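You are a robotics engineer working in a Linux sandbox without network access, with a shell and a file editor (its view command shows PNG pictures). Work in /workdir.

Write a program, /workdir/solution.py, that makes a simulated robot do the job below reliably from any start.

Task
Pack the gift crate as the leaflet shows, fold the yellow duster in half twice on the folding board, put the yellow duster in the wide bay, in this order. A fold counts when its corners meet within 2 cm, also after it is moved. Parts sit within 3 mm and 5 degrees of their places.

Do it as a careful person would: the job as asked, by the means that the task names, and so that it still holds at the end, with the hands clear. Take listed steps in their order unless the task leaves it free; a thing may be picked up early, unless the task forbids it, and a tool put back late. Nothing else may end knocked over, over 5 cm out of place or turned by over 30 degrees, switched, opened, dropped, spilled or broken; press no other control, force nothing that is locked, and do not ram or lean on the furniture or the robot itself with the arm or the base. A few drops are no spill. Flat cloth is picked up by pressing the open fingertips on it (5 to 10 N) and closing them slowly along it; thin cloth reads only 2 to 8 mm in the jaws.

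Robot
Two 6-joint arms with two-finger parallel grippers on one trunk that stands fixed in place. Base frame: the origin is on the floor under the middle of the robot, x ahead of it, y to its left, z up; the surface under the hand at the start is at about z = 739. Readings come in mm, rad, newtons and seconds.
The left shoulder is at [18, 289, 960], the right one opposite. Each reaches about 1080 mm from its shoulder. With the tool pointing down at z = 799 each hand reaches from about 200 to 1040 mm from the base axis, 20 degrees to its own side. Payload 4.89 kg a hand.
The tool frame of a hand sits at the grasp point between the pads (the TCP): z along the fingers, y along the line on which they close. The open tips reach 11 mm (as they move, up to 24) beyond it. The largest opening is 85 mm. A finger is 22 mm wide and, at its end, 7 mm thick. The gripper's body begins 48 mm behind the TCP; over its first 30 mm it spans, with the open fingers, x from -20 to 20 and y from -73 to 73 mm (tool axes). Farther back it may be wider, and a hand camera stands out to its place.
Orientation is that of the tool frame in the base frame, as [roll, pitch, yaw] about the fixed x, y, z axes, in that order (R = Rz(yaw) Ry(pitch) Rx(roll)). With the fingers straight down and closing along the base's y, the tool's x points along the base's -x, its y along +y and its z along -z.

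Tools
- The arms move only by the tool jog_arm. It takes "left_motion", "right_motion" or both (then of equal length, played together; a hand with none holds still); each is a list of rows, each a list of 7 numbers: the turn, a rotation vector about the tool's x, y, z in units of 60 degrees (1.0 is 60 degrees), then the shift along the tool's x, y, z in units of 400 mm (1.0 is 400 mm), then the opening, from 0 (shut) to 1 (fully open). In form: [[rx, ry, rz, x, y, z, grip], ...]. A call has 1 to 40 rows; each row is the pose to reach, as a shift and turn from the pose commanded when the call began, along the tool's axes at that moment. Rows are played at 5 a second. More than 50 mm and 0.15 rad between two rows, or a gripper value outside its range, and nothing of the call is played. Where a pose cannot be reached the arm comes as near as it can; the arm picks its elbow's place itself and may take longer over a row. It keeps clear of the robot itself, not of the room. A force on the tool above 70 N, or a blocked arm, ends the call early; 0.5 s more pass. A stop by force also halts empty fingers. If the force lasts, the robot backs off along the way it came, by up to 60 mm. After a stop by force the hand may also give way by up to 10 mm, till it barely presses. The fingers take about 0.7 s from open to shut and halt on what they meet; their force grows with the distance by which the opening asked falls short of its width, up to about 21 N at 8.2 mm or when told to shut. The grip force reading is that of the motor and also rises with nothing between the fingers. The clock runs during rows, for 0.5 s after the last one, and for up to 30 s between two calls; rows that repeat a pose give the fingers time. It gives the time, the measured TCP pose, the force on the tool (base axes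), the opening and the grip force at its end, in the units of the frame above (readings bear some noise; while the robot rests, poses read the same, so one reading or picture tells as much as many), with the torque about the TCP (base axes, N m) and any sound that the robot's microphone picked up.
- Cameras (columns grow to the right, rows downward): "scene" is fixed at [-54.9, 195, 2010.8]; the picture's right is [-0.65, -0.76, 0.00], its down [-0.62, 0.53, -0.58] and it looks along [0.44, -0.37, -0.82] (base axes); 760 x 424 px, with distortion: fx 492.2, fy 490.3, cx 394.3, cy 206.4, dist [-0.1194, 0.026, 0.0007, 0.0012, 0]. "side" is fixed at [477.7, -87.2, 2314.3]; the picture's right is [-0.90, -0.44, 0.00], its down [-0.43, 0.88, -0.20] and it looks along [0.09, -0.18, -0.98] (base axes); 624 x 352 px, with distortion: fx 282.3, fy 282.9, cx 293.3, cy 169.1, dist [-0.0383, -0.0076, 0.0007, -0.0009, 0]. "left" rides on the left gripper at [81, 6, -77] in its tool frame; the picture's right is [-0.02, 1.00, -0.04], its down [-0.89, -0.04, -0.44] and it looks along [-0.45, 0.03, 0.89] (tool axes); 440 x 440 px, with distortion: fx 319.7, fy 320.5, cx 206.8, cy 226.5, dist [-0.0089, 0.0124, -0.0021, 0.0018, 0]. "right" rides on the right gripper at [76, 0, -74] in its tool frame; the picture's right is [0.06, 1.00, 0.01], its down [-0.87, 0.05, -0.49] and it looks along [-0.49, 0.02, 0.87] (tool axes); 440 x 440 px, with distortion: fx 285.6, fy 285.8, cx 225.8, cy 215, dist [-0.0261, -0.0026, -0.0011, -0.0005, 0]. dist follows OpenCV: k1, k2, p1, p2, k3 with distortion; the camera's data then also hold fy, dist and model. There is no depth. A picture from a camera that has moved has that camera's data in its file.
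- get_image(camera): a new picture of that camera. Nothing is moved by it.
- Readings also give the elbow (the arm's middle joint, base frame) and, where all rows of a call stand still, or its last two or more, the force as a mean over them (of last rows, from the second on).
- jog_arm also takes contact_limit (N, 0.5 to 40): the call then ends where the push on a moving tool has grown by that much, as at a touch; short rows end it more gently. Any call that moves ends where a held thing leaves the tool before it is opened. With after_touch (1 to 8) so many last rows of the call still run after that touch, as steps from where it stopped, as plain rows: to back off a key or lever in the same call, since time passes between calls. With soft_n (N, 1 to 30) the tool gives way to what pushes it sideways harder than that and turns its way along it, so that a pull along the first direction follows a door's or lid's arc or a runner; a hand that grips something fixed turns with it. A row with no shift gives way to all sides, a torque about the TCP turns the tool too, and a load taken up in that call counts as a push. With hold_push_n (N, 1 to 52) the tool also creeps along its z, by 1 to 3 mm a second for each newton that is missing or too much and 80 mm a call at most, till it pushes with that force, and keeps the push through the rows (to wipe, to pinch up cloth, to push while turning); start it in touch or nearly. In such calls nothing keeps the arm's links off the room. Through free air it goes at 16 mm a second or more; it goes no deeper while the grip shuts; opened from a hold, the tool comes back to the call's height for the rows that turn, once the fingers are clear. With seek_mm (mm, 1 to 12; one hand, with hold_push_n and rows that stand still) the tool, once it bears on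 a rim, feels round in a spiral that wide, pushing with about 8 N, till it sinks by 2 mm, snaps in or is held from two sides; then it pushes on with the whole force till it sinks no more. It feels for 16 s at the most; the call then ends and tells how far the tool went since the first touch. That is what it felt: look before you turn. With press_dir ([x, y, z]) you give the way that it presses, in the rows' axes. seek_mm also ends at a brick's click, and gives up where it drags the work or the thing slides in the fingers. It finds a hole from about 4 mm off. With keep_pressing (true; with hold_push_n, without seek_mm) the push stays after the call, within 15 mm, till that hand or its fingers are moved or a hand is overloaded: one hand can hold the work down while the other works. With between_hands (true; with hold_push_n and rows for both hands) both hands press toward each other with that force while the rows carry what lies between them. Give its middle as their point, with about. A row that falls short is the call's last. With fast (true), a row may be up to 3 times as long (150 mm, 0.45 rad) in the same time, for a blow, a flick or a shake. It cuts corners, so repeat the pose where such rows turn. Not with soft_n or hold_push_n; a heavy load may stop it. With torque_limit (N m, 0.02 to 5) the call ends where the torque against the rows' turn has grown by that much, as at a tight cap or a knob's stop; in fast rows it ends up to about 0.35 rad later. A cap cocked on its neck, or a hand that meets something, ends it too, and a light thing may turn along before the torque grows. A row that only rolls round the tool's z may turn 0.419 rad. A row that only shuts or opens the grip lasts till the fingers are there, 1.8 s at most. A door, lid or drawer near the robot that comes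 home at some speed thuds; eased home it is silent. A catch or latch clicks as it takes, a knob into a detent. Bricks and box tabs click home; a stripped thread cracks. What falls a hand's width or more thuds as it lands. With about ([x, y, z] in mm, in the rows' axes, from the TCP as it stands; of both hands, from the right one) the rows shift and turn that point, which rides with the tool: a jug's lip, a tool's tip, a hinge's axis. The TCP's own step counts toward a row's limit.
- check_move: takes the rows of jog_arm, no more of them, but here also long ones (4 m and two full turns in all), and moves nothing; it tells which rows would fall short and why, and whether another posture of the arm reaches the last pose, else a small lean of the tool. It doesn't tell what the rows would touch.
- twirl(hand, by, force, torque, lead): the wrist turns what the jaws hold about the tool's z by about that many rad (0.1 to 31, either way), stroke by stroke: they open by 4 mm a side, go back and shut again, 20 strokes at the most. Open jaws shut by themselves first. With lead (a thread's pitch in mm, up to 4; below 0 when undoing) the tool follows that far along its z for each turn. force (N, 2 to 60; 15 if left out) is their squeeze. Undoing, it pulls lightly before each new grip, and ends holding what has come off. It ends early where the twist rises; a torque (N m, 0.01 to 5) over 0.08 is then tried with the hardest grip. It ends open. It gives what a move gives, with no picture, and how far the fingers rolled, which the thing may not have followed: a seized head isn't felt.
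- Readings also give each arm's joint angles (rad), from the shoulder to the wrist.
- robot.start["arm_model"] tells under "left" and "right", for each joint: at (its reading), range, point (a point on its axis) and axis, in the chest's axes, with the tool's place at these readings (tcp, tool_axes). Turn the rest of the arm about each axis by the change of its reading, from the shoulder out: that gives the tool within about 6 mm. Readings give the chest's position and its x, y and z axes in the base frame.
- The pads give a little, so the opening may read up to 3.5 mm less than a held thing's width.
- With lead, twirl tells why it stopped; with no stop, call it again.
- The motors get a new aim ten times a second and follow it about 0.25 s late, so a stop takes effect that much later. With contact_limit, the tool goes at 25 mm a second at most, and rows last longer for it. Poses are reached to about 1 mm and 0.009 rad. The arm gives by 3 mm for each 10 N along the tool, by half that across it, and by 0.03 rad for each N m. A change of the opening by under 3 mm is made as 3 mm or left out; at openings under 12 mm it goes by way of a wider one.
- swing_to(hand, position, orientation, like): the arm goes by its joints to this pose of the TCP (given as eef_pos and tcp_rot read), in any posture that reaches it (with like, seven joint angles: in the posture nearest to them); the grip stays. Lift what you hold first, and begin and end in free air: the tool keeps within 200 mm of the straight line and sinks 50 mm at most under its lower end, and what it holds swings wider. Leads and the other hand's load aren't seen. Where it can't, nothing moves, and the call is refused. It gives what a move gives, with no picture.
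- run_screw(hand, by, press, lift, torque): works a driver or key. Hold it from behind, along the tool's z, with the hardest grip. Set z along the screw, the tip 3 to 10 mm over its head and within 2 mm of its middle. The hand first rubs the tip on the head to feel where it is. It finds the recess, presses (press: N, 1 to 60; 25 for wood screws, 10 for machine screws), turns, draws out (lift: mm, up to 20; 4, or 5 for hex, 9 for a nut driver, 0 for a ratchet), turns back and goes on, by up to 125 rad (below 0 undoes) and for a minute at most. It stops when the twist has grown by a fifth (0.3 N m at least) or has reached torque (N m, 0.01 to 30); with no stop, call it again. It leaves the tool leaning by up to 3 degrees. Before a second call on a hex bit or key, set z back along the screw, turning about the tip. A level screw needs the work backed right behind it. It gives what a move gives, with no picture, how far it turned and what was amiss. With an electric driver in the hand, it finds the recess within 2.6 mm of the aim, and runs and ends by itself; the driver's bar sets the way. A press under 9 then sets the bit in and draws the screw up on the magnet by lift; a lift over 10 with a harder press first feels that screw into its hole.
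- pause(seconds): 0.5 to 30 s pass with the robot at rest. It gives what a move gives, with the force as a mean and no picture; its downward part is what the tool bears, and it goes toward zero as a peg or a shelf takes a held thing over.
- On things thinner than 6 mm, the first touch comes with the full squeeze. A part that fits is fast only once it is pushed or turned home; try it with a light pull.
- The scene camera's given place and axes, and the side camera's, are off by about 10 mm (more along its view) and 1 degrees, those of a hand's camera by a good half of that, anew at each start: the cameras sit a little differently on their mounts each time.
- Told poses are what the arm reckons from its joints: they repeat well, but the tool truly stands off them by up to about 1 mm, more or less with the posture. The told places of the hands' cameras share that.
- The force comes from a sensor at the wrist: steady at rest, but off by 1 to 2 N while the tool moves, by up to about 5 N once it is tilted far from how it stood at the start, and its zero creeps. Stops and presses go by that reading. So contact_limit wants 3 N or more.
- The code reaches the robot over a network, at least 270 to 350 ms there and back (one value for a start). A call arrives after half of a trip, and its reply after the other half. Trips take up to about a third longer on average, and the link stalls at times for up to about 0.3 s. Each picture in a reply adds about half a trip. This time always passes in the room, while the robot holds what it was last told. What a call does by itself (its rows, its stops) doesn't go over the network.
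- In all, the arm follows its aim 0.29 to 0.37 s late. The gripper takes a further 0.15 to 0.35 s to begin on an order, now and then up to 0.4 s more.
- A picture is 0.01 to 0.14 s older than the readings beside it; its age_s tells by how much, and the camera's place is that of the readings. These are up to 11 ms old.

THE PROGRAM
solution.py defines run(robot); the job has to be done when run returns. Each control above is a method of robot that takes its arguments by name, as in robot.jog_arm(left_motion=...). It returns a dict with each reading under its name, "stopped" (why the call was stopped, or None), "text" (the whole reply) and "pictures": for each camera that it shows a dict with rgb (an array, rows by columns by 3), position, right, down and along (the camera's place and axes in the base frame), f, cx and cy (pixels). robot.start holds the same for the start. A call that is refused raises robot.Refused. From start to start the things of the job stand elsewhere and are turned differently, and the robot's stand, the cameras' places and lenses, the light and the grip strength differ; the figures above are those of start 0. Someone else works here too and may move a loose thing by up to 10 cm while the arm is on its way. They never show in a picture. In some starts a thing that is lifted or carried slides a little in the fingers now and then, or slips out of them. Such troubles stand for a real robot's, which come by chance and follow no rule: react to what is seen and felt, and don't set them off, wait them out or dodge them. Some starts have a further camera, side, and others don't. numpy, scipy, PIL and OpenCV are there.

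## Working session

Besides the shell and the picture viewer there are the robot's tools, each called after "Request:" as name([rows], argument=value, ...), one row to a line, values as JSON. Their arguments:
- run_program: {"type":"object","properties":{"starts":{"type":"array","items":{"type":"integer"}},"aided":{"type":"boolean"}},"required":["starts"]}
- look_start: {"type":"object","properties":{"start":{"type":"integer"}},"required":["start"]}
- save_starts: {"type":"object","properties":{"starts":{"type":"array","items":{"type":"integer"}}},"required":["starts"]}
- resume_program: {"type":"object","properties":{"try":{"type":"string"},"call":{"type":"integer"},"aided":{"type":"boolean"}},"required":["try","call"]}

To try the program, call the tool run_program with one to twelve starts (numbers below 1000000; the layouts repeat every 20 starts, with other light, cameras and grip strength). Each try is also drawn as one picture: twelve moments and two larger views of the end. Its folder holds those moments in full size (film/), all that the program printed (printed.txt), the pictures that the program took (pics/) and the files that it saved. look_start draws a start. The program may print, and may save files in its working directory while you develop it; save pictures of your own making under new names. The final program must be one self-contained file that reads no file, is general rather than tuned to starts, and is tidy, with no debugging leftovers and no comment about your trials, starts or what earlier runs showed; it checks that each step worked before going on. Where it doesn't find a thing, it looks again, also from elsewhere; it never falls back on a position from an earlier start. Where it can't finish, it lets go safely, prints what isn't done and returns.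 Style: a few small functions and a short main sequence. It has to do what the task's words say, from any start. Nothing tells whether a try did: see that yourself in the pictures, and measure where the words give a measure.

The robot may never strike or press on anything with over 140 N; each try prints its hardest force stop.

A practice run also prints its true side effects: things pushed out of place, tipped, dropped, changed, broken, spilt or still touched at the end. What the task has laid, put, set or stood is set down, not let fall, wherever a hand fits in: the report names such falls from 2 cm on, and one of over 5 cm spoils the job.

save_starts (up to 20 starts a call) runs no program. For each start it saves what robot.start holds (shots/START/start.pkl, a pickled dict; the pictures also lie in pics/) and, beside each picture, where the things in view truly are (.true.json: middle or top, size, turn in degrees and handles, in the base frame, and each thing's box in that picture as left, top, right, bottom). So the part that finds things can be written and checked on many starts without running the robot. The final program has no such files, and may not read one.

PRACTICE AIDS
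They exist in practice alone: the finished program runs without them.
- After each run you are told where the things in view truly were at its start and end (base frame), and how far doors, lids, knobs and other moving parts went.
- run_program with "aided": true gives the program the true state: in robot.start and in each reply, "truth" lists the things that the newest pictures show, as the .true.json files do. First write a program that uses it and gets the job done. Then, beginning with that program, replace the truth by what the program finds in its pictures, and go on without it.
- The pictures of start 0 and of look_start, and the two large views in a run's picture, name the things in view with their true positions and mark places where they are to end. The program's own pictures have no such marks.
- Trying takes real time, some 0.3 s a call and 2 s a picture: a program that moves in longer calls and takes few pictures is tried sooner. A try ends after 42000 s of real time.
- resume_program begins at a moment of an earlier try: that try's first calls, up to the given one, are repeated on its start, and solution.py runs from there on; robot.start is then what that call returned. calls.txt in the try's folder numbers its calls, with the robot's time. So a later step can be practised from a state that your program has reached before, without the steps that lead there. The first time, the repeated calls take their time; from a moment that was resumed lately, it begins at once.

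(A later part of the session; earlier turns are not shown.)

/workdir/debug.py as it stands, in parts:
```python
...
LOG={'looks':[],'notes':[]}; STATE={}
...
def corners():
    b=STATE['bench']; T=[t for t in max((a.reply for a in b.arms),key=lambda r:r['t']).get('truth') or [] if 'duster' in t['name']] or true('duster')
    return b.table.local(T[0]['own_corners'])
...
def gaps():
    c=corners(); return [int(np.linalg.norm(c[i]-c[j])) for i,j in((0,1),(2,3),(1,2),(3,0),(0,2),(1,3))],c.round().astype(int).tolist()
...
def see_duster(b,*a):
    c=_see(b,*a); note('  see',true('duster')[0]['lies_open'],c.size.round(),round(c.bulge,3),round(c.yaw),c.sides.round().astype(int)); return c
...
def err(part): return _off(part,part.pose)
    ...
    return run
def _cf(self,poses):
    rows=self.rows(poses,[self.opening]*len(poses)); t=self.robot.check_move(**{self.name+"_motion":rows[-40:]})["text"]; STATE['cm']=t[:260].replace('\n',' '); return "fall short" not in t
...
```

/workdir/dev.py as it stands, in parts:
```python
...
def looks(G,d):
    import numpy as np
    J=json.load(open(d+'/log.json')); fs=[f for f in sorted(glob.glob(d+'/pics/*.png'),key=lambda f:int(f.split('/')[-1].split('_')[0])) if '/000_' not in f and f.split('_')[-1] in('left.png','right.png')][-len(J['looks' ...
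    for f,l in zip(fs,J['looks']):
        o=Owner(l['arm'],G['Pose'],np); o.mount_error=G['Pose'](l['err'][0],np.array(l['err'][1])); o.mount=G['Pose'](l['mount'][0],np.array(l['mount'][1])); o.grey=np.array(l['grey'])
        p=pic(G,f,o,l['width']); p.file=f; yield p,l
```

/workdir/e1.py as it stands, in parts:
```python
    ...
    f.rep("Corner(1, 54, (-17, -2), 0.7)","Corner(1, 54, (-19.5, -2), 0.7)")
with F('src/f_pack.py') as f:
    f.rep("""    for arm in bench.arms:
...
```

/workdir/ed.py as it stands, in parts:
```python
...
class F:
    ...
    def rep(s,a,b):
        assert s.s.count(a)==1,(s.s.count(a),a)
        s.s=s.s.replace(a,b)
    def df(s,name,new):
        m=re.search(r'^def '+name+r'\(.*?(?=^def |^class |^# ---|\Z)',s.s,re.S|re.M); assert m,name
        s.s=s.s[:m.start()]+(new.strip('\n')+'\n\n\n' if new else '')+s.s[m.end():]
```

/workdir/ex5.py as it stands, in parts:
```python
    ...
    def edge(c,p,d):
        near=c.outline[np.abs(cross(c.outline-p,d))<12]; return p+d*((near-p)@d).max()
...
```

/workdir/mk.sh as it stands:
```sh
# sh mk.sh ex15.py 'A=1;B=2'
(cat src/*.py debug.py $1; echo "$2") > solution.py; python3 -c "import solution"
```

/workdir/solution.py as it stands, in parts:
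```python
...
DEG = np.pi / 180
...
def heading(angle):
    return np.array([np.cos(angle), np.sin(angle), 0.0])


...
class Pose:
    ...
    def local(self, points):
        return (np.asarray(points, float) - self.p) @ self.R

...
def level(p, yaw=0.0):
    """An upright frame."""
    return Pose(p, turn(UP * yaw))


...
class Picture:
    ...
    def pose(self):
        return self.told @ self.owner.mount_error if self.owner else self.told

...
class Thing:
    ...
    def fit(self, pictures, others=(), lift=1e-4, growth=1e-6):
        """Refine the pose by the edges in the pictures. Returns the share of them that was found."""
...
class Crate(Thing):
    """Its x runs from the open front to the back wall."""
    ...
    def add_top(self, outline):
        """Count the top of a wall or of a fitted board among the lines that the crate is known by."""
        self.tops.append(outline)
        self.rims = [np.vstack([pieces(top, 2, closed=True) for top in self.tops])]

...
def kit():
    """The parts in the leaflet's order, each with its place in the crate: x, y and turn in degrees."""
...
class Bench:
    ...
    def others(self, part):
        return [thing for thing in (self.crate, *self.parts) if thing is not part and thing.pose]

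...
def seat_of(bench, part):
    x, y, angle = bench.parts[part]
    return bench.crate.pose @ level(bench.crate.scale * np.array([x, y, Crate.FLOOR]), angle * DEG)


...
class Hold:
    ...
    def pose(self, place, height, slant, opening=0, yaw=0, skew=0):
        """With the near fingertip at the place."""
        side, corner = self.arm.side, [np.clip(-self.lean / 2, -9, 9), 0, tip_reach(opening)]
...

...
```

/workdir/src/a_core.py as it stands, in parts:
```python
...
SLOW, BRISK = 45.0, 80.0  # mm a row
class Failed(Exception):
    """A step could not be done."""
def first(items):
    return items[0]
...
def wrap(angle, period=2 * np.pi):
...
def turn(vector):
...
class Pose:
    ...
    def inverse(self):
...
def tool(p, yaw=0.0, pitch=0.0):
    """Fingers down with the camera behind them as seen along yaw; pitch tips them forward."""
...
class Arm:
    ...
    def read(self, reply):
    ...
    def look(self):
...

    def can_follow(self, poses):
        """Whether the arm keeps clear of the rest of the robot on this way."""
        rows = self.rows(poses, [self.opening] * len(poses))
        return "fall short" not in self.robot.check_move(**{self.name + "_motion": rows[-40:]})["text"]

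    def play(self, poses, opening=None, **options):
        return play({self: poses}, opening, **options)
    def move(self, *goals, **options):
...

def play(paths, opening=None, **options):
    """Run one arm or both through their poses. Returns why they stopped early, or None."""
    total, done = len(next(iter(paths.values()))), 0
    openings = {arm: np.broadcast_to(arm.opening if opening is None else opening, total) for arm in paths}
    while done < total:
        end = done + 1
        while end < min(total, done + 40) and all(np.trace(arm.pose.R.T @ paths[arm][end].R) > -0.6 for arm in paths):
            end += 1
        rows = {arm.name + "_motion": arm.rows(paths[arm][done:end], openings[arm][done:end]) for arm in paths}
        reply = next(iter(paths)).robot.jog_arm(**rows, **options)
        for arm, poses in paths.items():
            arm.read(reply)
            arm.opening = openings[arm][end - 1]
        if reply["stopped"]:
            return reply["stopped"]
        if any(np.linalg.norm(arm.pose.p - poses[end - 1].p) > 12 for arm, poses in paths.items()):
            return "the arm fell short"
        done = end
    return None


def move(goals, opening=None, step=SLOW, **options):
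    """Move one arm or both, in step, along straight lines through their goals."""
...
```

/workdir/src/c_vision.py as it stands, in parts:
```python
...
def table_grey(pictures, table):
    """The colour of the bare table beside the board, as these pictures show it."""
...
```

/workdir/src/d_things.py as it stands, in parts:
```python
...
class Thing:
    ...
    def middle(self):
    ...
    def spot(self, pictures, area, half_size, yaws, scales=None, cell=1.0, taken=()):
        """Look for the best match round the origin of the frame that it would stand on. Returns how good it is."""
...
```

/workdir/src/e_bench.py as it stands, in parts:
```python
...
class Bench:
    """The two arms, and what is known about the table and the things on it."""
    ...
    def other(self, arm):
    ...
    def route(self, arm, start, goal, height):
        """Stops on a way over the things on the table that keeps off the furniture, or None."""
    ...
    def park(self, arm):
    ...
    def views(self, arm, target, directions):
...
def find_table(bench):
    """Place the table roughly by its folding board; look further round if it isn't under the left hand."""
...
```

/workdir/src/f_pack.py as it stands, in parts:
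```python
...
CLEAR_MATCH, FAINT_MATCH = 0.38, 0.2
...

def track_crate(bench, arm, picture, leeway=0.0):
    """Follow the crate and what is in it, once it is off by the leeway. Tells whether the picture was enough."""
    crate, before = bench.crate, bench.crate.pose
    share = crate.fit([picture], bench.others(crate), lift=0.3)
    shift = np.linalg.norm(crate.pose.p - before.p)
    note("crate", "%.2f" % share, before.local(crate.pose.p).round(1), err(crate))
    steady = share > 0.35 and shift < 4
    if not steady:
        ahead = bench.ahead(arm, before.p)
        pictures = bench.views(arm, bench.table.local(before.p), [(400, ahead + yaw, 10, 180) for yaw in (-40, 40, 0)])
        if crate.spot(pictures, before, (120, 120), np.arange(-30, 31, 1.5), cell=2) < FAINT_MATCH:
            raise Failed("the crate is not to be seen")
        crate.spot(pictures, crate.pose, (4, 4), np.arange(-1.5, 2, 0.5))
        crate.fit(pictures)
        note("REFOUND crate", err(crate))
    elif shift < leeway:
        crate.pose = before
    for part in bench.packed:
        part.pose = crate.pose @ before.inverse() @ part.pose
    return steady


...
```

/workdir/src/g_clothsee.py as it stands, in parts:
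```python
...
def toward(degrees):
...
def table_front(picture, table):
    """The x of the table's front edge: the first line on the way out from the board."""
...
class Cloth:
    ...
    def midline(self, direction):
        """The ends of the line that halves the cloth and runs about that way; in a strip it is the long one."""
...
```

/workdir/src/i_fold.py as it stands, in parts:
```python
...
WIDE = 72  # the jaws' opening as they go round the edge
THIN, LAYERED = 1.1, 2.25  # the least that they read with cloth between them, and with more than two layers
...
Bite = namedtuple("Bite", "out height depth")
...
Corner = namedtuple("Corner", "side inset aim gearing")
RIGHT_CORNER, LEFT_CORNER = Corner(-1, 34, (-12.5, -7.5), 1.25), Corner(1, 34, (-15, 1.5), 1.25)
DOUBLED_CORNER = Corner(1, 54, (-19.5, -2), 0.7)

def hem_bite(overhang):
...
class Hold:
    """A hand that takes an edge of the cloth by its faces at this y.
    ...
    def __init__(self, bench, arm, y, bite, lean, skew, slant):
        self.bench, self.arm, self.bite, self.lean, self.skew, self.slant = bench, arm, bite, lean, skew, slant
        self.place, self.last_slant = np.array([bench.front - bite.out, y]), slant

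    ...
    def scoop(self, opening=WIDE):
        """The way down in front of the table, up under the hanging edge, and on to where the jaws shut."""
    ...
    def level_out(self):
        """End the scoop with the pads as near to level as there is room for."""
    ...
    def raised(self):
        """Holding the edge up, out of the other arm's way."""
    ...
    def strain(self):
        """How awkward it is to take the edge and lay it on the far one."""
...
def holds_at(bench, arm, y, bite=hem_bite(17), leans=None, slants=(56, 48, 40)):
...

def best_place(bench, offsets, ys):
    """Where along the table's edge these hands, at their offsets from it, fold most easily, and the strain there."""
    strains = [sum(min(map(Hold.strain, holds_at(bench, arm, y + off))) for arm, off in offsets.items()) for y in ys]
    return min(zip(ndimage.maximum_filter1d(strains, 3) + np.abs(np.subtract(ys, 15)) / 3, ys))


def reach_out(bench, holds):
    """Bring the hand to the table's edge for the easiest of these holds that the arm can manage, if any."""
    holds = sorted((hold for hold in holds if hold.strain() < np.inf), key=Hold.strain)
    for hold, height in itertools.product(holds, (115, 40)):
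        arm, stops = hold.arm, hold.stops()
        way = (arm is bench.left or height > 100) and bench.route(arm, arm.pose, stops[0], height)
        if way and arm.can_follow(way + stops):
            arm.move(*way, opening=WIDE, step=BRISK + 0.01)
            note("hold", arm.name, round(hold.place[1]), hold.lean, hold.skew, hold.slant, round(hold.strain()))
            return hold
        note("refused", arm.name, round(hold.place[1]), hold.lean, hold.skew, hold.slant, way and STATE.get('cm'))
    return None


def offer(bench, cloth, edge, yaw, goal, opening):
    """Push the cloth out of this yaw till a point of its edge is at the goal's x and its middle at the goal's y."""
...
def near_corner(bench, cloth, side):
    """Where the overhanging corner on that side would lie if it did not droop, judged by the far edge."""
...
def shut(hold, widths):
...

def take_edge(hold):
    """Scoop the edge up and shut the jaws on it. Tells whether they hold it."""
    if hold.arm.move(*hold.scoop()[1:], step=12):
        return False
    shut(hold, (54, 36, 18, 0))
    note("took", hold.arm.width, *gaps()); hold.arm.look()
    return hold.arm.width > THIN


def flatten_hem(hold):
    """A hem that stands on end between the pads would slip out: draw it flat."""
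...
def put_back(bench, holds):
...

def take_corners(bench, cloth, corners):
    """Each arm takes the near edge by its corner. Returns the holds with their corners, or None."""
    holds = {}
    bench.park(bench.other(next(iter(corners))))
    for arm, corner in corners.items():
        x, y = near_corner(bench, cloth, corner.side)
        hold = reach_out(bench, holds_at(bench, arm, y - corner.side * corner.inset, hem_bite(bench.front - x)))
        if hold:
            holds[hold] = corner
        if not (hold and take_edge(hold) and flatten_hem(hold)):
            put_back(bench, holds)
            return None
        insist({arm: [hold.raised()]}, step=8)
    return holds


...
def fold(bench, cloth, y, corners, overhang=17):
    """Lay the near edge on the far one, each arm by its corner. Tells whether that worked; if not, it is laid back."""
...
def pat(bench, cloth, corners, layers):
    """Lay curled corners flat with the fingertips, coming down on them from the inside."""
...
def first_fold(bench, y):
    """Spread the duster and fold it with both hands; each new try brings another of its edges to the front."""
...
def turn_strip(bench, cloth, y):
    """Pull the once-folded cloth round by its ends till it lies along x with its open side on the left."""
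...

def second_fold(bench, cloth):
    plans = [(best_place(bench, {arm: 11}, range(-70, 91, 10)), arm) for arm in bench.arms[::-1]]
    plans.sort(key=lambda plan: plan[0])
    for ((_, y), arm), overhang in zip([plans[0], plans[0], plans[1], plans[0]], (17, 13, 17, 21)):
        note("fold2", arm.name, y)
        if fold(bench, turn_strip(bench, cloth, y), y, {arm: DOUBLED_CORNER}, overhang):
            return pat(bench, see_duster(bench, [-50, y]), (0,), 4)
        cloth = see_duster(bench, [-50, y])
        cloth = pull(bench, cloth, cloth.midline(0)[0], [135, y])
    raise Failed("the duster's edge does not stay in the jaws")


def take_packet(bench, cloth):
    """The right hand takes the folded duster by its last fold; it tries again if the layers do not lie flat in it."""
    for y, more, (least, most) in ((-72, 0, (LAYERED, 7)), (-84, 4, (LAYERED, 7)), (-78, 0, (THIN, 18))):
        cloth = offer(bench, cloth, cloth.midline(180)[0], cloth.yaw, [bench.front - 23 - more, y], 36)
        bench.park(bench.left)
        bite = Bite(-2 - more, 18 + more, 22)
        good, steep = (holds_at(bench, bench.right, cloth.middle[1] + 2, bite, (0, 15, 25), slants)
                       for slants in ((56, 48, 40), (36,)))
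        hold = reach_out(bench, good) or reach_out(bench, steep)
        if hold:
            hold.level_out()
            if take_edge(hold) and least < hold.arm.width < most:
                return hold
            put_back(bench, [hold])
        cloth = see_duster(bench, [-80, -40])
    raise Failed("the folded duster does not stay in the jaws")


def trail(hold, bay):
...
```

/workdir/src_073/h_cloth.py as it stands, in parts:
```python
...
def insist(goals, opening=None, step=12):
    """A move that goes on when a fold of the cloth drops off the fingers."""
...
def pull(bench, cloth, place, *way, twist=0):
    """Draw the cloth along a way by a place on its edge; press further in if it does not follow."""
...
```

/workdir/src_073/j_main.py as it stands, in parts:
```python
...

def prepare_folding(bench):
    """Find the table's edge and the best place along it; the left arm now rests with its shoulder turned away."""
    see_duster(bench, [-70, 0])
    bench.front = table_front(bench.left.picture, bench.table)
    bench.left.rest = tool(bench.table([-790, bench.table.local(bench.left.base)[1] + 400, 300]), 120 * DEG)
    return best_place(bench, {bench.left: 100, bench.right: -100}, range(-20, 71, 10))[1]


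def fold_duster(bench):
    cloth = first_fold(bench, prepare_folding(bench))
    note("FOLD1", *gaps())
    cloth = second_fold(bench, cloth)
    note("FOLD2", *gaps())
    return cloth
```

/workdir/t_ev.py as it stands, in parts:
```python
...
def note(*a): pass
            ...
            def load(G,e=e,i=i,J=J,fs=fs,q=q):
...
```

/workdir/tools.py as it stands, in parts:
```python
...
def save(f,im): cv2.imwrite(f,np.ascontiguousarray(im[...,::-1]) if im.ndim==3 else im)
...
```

```bash
cd /workdir && cat dev.py; sed -n 175,290p src/d_things.py | grep -n -A22 'def kit'; grep -n -B2 -A28 '^def pack' src/f_stray.py; nproc
```

```text
import glob,json,pickle,sys,time
from tools import loadd,save,tile,get,grid
def use(*names):
    return '\n'.join(open(f).read() for n in names for f in glob.glob(f'/workdir/src/{n}*.py'))
class Owner:
    load=[]
    def __init__(s,name,Pose,np): s.name=name; s.mount_error=Pose(np.zeros(3))
def surveys():
    return {int(d.split('start')[1].split('/')[0]):d.rsplit('/',1)[0] for d in sorted(glob.glob('/workdir/runs/*/survey.json'))}
def survey(s,G,calibrated=True):
    import numpy as np,os
    d=surveys()[s]; J=json.load(open(d+'/survey.json'))
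    class Rb: start=pickle.load(open(f'/workdir/shots/{s}/start.pkl','rb'))
    arms={n:G['Arm'](Rb,n) for n in('left','right')}
    fs=[f for f in sorted(glob.glob(d+'/pics/*.png')) if '/000_' not in f]; pics=[]
    for f,tag in zip(fs,J['log']):
        n=f.split('_')[-1][:-4]; p=pic(G,f,arms[n]); p.tag=tag; p.arm=n; p.file=f; pics.append(p)
    c=f'/workdir/cal/{s}.pkl'
    if calibrated and os.path.exists(c):
        for n,(p,R) in pickle.load(open(c,'rb')).items(): arms[n].mount_error=G['Pose'](p,R)
    T=J['truth']; b=get(T,'folding')[0]
    return arms,pics,T,G['level'](np.add(b['top'],[0,0,-5]),np.radians(b['yaw']+90))
def pic(G,f,arm,width=85):
    d=loadd(f); arm.width=width; arm.pose=G['Picture'](d).told@arm.mount.inverse()
    return G['Picture'](d,arm)
def draw(p,segs,sc=2,col=(0,255,255),im=None):
    import cv2,numpy as np
    if im is None:
        im=cv2.resize(p.rgb,None,fx=sc,fy=sc,interpolation=cv2.INTER_CUBIC)
        cv2.drawContours(im,cv2.findContours(cv2.resize(p.clear,None,fx=sc,fy=sc).astype('u1'),1,1)[0],-1,(255,0,255),1)
    if len(segs):
        for a,b in ((p.pixels(np.array(segs))+.5)*sc-.5): cv2.line(im,tuple((a*16).astype(int)),tuple((b*16).astype(int)),col,1,cv2.LINE_AA,4)
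    return im
def clothim(G,p,table,c=None,marks=(),half=200,txt=''):
    import cv2,numpy as np
    t,ok=p.sample(table(G['sheet'](np.arange(half,-half,-1),np.arange(half,-half,-1),8))); im=np.exp(t)-12; im=np.uint8(np.clip(im*235/np.percentile(im[...,0],98),0,255))
    f=lambda q:(int(half-q[1]),int(half-q[0]))
    if c is not None:
        cv2.polylines(im,[np.array([f(q) for q in c.outline])],True,(0,255,255))
        for q in c.corners: cv2.circle(im,f(q),6,(0,0,255),2)
    for k,q in enumerate(marks): cv2.circle(im,f(q),3,(255,0,0),-1); cv2.putText(im,str(k),(f(q)[0]+5,f(q)[1]),0,.5,(255,0,0))
    cv2.putText(im,txt,(2,16),0,.6,(255,255,255),2)
    return im
def looks(G,d):
    import numpy as np
    J=json.load(open(d+'/log.json')); fs=[f for f in sorted(glob.glob(d+'/pics/*.png'),key=lambda f:int(f.split('/')[-1].split('_')[0])) if '/000_' not in f and f.split('_')[-1] in('left.png','right.png')][-len(J['looks']):]
    for f,l in zip(fs,J['looks']):
        o=Owner(l['arm'],G['Pose'],np); o.mount_error=G['Pose'](l['err'][0],np.array(l['err'][1])); o.mount=G['Pose'](l['mount'][0],np.array(l['mount'][1])); o.grey=np.array(l['grey'])
        p=pic(G,f,o,l['width']); p.file=f; yield p,l
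93:def kit():
94-    """The parts in the leaflet's order, each with its place in the crate: x, y and turn in degrees."""
95-    long = ("long divider", 165, ([0.22, 0.06, -0.08], [0.35, 0.07, 0.12]), [0.2, 0.07, -0.09],
96-            Marks((-27.8, 27.8), range(22, 31), [5.5, 0, 0]))
97-    short = ("short divider", 123, ([-0.24, 0.21, -0.2], [0.35, 0.09, 0.15]), [-0.38, 0.22, -0.22],
98-             Marks((-53.7, 3.8), range(9, 18), [5.5, 0, 0]), True)
99-    name = ("name board", 165, ([-0.6, 0.72, 0], [0.35, 0.2, 0.3]), [-0.65, 0.73, 0.04],
100-            Marks((-34, -32.5, 4.5, 6), range(15, 22), [0, 0, 12]))
101-    bottle = [(11.05, 70, 86.8), (18.3, 0, 55)]
102-    feed = [(ring(6, 86.8), [0.65, 0, 0.05], [0.35, 0.08, 0.15]), (ring(16, 57), [-0.2, -0.3, -0.1], [0.6, 0.2, 0.2])]
103-    oil = [(ring(6, 86.8), [-0.43, 0, 0.08], [0.4, 0.08, 0.13]), (ring(16, 57), [-0.7, 0.25, -0.15], [0.4, 0.15, 0.2])]
104-    spool = ([(20.75, 0, 62.6)], [(ring(14, 62.6), [0.32, 0.17, -0.26], [0.35, 0.09, 0.16])], (4.5, 58))
105-    wax = ([(21.65, 0, 60.7)], [(ring(14, 60.7), [0.38, 0.19, -0.85], [0.35, 0.12, 0.3])], (8, 39))
106-    return {Slat(*long): (88.3, 0, 90), Slat(*long): (30.7, 0, 90),
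107-            Slat(*short): (84.4, 27.8, 0), Slat(*short): (84.4, -27.8, 0),
108-            Round("twine spool", *spool, ([-0.7, 0.42, -0.07], [0, 0.17, -0.23])): (117.3, 0, 0),
109-            Round("feed bottle", bottle, feed, (9, 43), ([0.3, -0.03, -0.03], [-0.15, -0.43, -0.27])): (117.3, 55.5, 0),
110-            Round("oil bottle", bottle, oil, (9, 43), ([0.25, 0.09, -0.16], [-0.7, 0.35, -0.22])): (117.3, -55.5, 0),
111-            Pot(): (59.5, 55.5, 0), Pot(): (59.5, -55.5, 0),
112-            Round("wax jar", *wax, ([0.45, 0.04, -0.05], [0.2, 0.22, -0.78])): (59.5, 0, 0),
113-            Slat(*name): (-141.5, 0, 90)}
227-
228-
229:def pack(bench, part):
230-    for _ in range(8):
231-        if part.pose is None:
232-            search(bench, part)
233-        plan = part.pose.R[2, 2] > 1 - 1e-9 and plan_transfer(bench, part)
234-        if not plan:
235-            stand_up(bench, part)
236-        elif transfer(bench, part, *plan):
237-            bench.packed.append(part)
238-            part.pose = seat_of(bench, part)
239-            if isinstance(part, Slat):
240-                bench.crate.add_top(bench.crate.pose.local(part.pose(part.scale * part.top)) / part.scale)
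241-            return
242-    raise Failed(f"the {part.name} does not go in")
2
```

```bash
cd /workdir && cat > t_cr2.py <<'E'
from solution import *
import dev,pickle,glob,sys
rng=np.random.default_rng(0); out=[]
for r in sorted(glob.glob('runs/079_start*'))[int(sys.argv[1])::2]:
    q=pickle.load(open(r+'/state.pkl','rb')); z=q['crate'][0][2]; sc=q['crate'][2]
    sets=[(int(l.split()[0]),l) for l in open(r+'/notes.txt') if ' SET ' in l]
    for p,l in dev.looks(globals(),r):
        if not ('bring_over' in l['by'][:1] or 'is_seated' in l['by']): continue
        T=[t for t in l['truth'] or [] if 'crate' in t['name']]
        if not T: continue
        t=T[0]; true=level([*t['centre'][:2],z],(t['yaw']+90)*DEG)
        c=Crate(); c.scale=sc; c.pose=true
        class B: crate=c; parts=kit()
        done=min(11,sum(a<l['t']-1.5 for a,_ in sets)); others=[]
        for part in list(B.parts)[:done]:
            part.scale=sc; part.pose=seat_of(B,part); others.append(part)
            if isinstance(part,Slat): c.add_top(c.pose.local(part.pose(sc*part.top))/sc)
        s0=c.fit([p],others,lift=.3); ref=c.pose
        for k in range(4):
            d=rng.uniform(3,14); c.pose=ref@level(d*heading(rng.uniform(0,6.3)),rng.normal(0,1)*DEG); st=c.pose
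            s=c.fit([p],others,lift=.3); e=np.linalg.norm((c.pose.p-ref.p)[:2]); out.append([s0,d,s,e,np.linalg.norm((c.pose.p-st.p)[:2]),done])
np.save(f'/tmp/cr{sys.argv[1]}.npy',out)
E
time (python3 t_cr2.py 0 & python3 t_cr2.py 1; wait); python3 -c "
import numpy as np
R=np.vstack([np.load(f'/tmp/cr{i}.npy') for i in (0,1)]); print(len(R),np.percentile(R[:,0],[0,1,5,50]).round(2))
b=R[(R[:,3]>2)&(R[:,4]<4)]; print(len(b),np.percentile(b[:,2],[10,50,75,90,95,99,100]).round(2)); print(b[np.argsort(-b[:,2])[:12]].round(2))"
```

```text
1628 [0.47 0.56 0.69 0.85]
1363 [0.22 0.39 0.48 0.56 0.61 0.7  0.81]
[[ 0.83  7.13  0.81  5.57  2.92 10.  ]
 [ 0.99  4.73  0.79  3.3   1.81 10.  ]
 [ 0.89  8.73  0.78  8.26  1.71 11.  ]
 [ 0.94  7.67  0.77  7.75  0.27 11.  ]
 [ 0.94 10.09  0.77  7.72  3.13 11.  ]
 [ 0.95  7.94  0.75  7.53  2.97  0.  ]
 [ 0.86  5.67  0.74  6.7   2.92 10.  ]
 [ 0.79  4.73  0.73  5.54  1.29  8.  ]
 [ 0.77  7.45  0.72  7.07  2.26  1.  ]
 [ 0.94  6.26  0.72  5.56  1.39  6.  ]
 [ 0.91 10.77  0.72  7.83  3.98  0.  ]
 [ 0.94  5.02  0.71  5.06  2.27  6.  ]]
real	0m24.798s
user	0m45.589s
sys	0m0.758s
```

```bash
cd /workdir && python3 - <<'E'
s=open('t_cr2.py').read()
s=s.replace("for k in range(4):","for k in range(1):").replace("d=rng.uniform(3,14)","d=rng.uniform(0,14)")
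s=s.replace("s=c.fit([p],others,lift=.3); e=","score=c.spot([p],c.pose,(15,15),range(-3,4)); e0=np.linalg.norm((c.pose.p-ref.p)[:2]); s=c.fit([p],others,lift=.3); e=").replace(",done])",",done,score,e0])")
open('t_cr2.py','w').write(s)
E
time (python3 t_cr2.py 0 & python3 t_cr2.py 1; wait); python3 -c "
import numpy as np
np.set_printoptions(suppress=True)
R=np.vstack([np.load(f'/tmp/cr{i}.npy') for i in (0,1)]); print(len(R),np.percentile(R[:,[2,3,6,7]],[0,1,5,50,90,95,99,100],axis=0).round(2))
print(R[np.argsort(-R[:,3])[:12]].round(2))"
```

```text
407 [[ 0.16  0.    0.05  0.04]
 [ 0.45  0.    0.09  0.08]
 [ 0.67  0.01  0.2   0.17]
 [ 0.86  0.03  0.46  0.71]
 [ 0.93  0.12  0.59  1.47]
 [ 0.95  0.22  0.62  1.97]
 [ 0.97  6.01  0.7   6.1 ]
 [ 0.98 18.68  0.76 18.13]]
[[ 0.54  6.15  0.16 18.68 13.86 11.    0.11 18.13]
 [ 0.47  4.54  0.43 15.48 15.11 11.    0.09 13.96]
 [ 0.79  5.96  0.5   6.49  3.95 10.    0.22  6.73]
 [ 0.82  9.58  0.62  6.38 13.77 10.    0.22  6.63]
 [ 0.72  9.01  0.48  6.03 10.25  8.    0.3   6.07]
 [ 0.9  10.9   0.52  5.72 15.68 10.    0.22  5.51]
 [ 0.59  6.07  0.45  5.48  8.49 11.    0.15  4.52]
 [ 0.8   4.24  0.62  5.47  1.9   8.    0.43  6.1 ]
 [ 0.64  2.73  0.45  5.46  3.41 11.    0.13  4.35]
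 [ 0.9   8.04  0.35  3.93 11.95 10.    0.13  5.94]
 [ 0.76  3.72  0.4   2.35  6.07  7.    0.23  2.23]
 [ 0.99  8.55  0.84  0.31  8.77 10.    0.09  1.41]]
real	0m40.174s
user	1m15.415s
sys	0m2.528s
```

```bash
cd /workdir && cat ed.py && python3 - <<'E'
from ed import F
with F('src/f_pack.py') as f:
    f.df('track_crate','''def find_crate_again(bench, arm, last):
    crate, ahead = bench.crate, bench.ahead(arm, last.p)
    pictures = bench.views(arm, bench.table.local(last.p), [(400, ahead + yaw, 10, 180) for yaw in (-40, 40, 0)])
    if crate.spot(pictures, last, (120, 120), np.arange(-30, 31, 1.5), cell=2) < FAINT_MATCH:
        raise Failed("the crate is not to be seen")
    crate.spot(pictures, crate.pose, (4, 4), np.arange(-1.5, 2, 0.5))
    crate.fit(pictures)
    note("REFOUND crate", err(crate))


def track_crate(bench, arm, picture, leeway=0.0):
    """Follow the crate and what is in it, once it is off by the leeway. Tells whether it has stayed about there."""
    crate, before, others = bench.crate, bench.crate.pose, bench.others(bench.crate)
    stayed = crate.fit([picture], others, lift=0.3), crate.pose
    crate.spot([picture], before, (15, 15), range(-3, 4))
    nudged = crate.fit([picture], others, lift=0.3) - 0.03, crate.pose
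    share, crate.pose = max(stayed, nudged, key=first)
    note("crate", "%.2f" % share, before.local(crate.pose.p).round(1), err(crate))
    if share < 0.55 or np.linalg.norm(crate.pose.p - before.p) > 4:
        find_crate_again(bench, arm, before)
    shift = np.linalg.norm(crate.pose.p - before.p)
    if shift < leeway:
        crate.pose = before
    for part in bench.packed:
        part.pose = crate.pose @ before.inverse() @ part.pose
    return shift < 4
''')
with F('src/a_core.py') as f:
    f.rep('''    def can_follow(self, poses):
        """Whether the arm keeps clear of the rest of the robot on this way."""
        rows = self.rows(poses, [self.opening] * len(poses))
        return "fall short" not in self.robot.check_move(**{self.name + "_motion": rows[-40:]})["text"]

''','')
    f.rep('''def play(paths, opening=None, **options):
    """Run''','''def can_follow(paths):
    """Whether one arm or both keep clear of the rest of the robot as they run through their poses in turn."""
    total, done, rows = sum(map(len, paths.values())), 0, {}
    for arm, poses in paths.items():
        with_waits = [arm.pose] * done + poses + poses[-1:] * (total - done - len(poses))
        rows[arm.name + "_motion"] = arm.rows(with_waits, [arm.opening] * total)[-40:]
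        done += len(poses)
    return "fall short" not in arm.robot.check_move(**rows)["text"]


def play(paths, opening=None, **options):
    """Run''')
E
grep -n can_follow src/*.py; grep -n -A12 'def find_crate_again' src/f_pack.py | head -5
```

```text
import re
class F:
    def __init__(s,p): s.p=p; s.s=open(p).read()
    def __enter__(s): return s
    def __exit__(s,t,*a):
        if t is None: open(s.p,'w').write(s.s.rstrip('\n')+'\n')
    def rep(s,a,b):
        assert s.s.count(a)==1,(s.s.count(a),a)
        s.s=s.s.replace(a,b)
    def df(s,name,new):
        m=re.search(r'^def '+name+r'\(.*?(?=^def |^class |^# ---|\Z)',s.s,re.S|re.M); assert m,name
        s.s=s.s[:m.start()]+(new.strip('\n')+'\n\n\n' if new else '')+s.s[m.end():]
src/a_core.py:316:def can_follow(paths):
src/i_fold.py:106:        if way and arm.can_follow(way + stops):
94:def find_crate_again(bench, arm, last):
95-    crate, ahead = bench.crate, bench.ahead(arm, last.p)
96-    pictures = bench.views(arm, bench.table.local(last.p), [(400, ahead + yaw, 10, 180) for yaw in (-40, 40, 0)])
97-    if crate.spot(pictures, last, (120, 120), np.arange(-30, 31, 1.5), cell=2) < FAINT_MATCH:
98-        raise Failed("the crate is not to be seen")
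```

```bash
cd /workdir && python3 - <<'E'
from ed import F
with F('src/i_fold.py') as f:
    f.df('best_place','''def manageable(bench, holds):
    """Those of the holds that the arm can get to, the easiest first, each with its way to the table's edge."""
    for hold in sorted((hold for hold in holds if hold.strain() < np.inf), key=Hold.strain):
        arm, stops = hold.arm, hold.stops()
        for height in (115, 40) if arm is bench.left else (115,):
            hold.way = bench.route(arm, arm.pose, stops[0], height)
            if hold.way and can_follow({arm: hold.way + stops}):
                yield hold
                break


def choose_holds(bench, choices):
    """One hold from each arm's choice, the easiest that the arms can take one after the other, or None."""
    teams = itertools.product(*(itertools.islice(manageable(bench, holds), 2 * len(choices)) for holds in choices))
    for team in sorted(teams, key=lambda team: sum(map(Hold.strain, team))):
        if can_follow({hold.arm: hold.way + hold.stops() for hold in team}):
            return team
        note("clash", *[(hold.arm.name, round(hold.place[1]), hold.lean, hold.skew, hold.slant) for hold in team])
    note("no team", [round(holds[0].place[1]) for holds in choices])
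    return None


def best_place(bench, offsets, ys):
    """The strain at the place along the table's edge where these hands, at their offsets, fold best, and its y."""
    def choices(y):
        return [holds_at(bench, arm, y + offset) for arm, offset in offsets.items()]

    strains = [sum(min(map(Hold.strain, holds)) for holds in choices(y)) for y in ys]
    places = sorted(zip(ndimage.maximum_filter1d(strains, 3) + np.abs(np.subtract(ys, 15)) / 3, ys))
    return next((place for place in places if all(choose_holds(bench, choices(place[1] + off)) for off in (-7, 7))),
                (np.inf, places[0][1]))
''')
    f.df('reach_out','')
    f.df('take_edge','''def take_edge(hold):
    """Scoop the edge up and shut the jaws on it. Tells whether they hold it."""
    hold.arm.move(*hold.way, opening=WIDE, step=BRISK + 0.01)
    note("hold", hold.arm.name, round(hold.place[1]), hold.lean, hold.skew, hold.slant, round(hold.strain()))
    if hold.arm.move(*hold.scoop()[1:], step=12):
        return False
    shut(hold, (54, 36, 18, 0))
    note("took", hold.arm.width, *gaps()); hold.arm.look()
    return hold.arm.width > THIN
''')
    f.df('take_corners','''def take_corners(bench, cloth, corners):
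    """Each arm takes the near edge by its corner. Returns the holds with their corners, or nothing."""
    choices, holds = [], {}
    bench.park(bench.other(next(iter(corners))))
    for arm, corner in corners.items():
        x, y = near_corner(bench, cloth, corner.side)
        choices.append(holds_at(bench, arm, y - corner.side * corner.inset, hem_bite(bench.front - x)))
    for hold in choose_holds(bench, choices) or ():
        holds[hold] = corners[hold.arm]
        if not (take_edge(hold) and flatten_hem(hold)):
            put_back(bench, holds)
            return {}
        insist({hold.arm: [hold.raised()]}, step=8)
    return holds
''')
    f.rep("self.place, self.last_slant = np.array([bench.front - bite.out, y]), slant","self.place, self.last_slant, self.way = np.array([bench.front - bite.out, y]), slant, None")
    f.rep("Corner(-1, 34, (-12.5, -7.5), 1.25), Corner(1, 34, (-15, 1.5), 1.25)","Corner(-1, 34, (-11, -6), 1.25), Corner(1, 34, (-18, 3), 1.25)")
    f.rep("Corner(1, 54, (-19.5, -2), 0.7)","Corner(1, 54, (-20, 0.5), 0.7)")
    f.df('second_fold','''def second_fold(bench, cloth, places):
    """Fold the strip with one hand; the places are the arms with the ys that suit them, the better one first."""
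    for (arm, y), overhang in zip([places[0], places[0], places[1], places[0]], (17, 13, 17, 21)):
        note("fold2", arm.name, y)
        if fold(bench, turn_strip(bench, cloth, y), y, {arm: DOUBLED_CORNER}, overhang):
            return pat(bench, see_duster(bench, [-50, y]), (0,), 4)
        cloth = see_duster(bench, [-50, y])
        cloth = pull(bench, cloth, cloth.midline(0)[0], [135, y])
    raise Failed("the duster's edge does not stay in the jaws")
''')
    f.df('take_packet','''def take_packet(bench, cloth):
    """The right hand takes the folded duster by its last fold; it tries again if the layers do not lie flat in it."""
    length = np.linalg.norm(np.subtract(*cloth.midline(0)))
    for y, more, (least, most) in ((-72, 0, (LAYERED, 7)), (-84, 4, (LAYERED, 7)), (-78, 0, (THIN, 18))):
        spine = cloth.midline(0)[0] - length * toward(cloth.yaw)
        cloth = offer(bench, cloth, spine, cloth.yaw, [bench.front - 23 - more, y], 36)
        bench.park(bench.left)
        bite = Bite(-2 - more, 18 + more, 22)
        good, steep = ([holds_at(bench, bench.right, cloth.middle[1] + 2, bite, (0, 15, 25), slants)]
                       for slants in ((56, 48, 40), (36,)))
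        for hold in choose_holds(bench, good) or choose_holds(bench, steep) or ():
            hold.level_out()
            if take_edge(hold) and least < hold.arm.width < most:
                return hold
            put_back(bench, [hold])
        cloth = see_duster(bench, [-80, -40])
    raise Failed("the folded duster does not stay in the jaws")
''')
with F('src/j_main.py') as f:
    f.df('prepare_folding','''def plan_folds(bench):
    """Find the table's edge, the y along it for the first fold, and the arms and ys for the second."""
    see_duster(bench, [-70, 0])
    bench.front = table_front(bench.left.picture, bench.table)
    turned_away = bench.table([-790, bench.table.local(bench.left.base)[1] + 400, 300])
    bench.left.rest = tool(turned_away, 120 * DEG)
    left = best_place(bench, {bench.left: 11}, range(-70, 101, 10))
    bench.park(bench.left)
    right = best_place(bench, {bench.right: 11}, range(-70, 91, 10))
    both = best_place(bench, {bench.right: -96, bench.left: 96}, range(-20, 71, 10))
    note("PLACES", both, left, right)
    singly = [(bench.right, right[1]), (bench.left, left[1])]
    return both[1], singly if right <= left else singly[::-1]
''')
    f.df('fold_duster','''def fold_duster(bench):
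    y, places = plan_folds(bench)
    cloth = first_fold(bench, y)
    note("FOLD1", *gaps())
    cloth = second_fold(bench, cloth, places)
    note("FOLD2", *gaps())
    return cloth
''')
s=open('debug.py').read(); s=s[:s.index('def _cf(self')]; open('debug.py','w').write(s)
E
cat > ex34.py <<'E'

@guarded
def run(robot):
    b=Bench(robot); find_table(b); b.park(b.right)
    T=[t for l in LOG['looks'] for t in l['truth']]+robot.start['truth']
    t=[t for t in T if 'folding' in t['name']][0]; b.table=level(np.add(t['top'],[0,0,-5]),wrap(np.radians(t['yaw']+90),np.pi/2))
    c=[t for t in T if 'crate' in t['name']][0]; b.crate=Crate(); b.crate.scale=c['size'][0]/176; b.crate.pose=level([*c['centre'][:2],b.table.p[2]],(c['yaw']+90)*DEG)
    for p in b.parts: p.scale=b.crate.scale; p.pose=seat_of(b,p); b.packed.append(p)
    b.left.grey=table_grey([b.left.picture],b.table)
    y,pl=plan_folds(b); print(y,[(a.name,v) for a,v in pl])
E
cat ex29.py; sh mk.sh ex34.py ''
```

```text
@guarded
def run(robot):
    b=Bench(robot); take_stock(b); keep(b)
    put_away(b,fold_duster(b)); note('END',*gaps())
```

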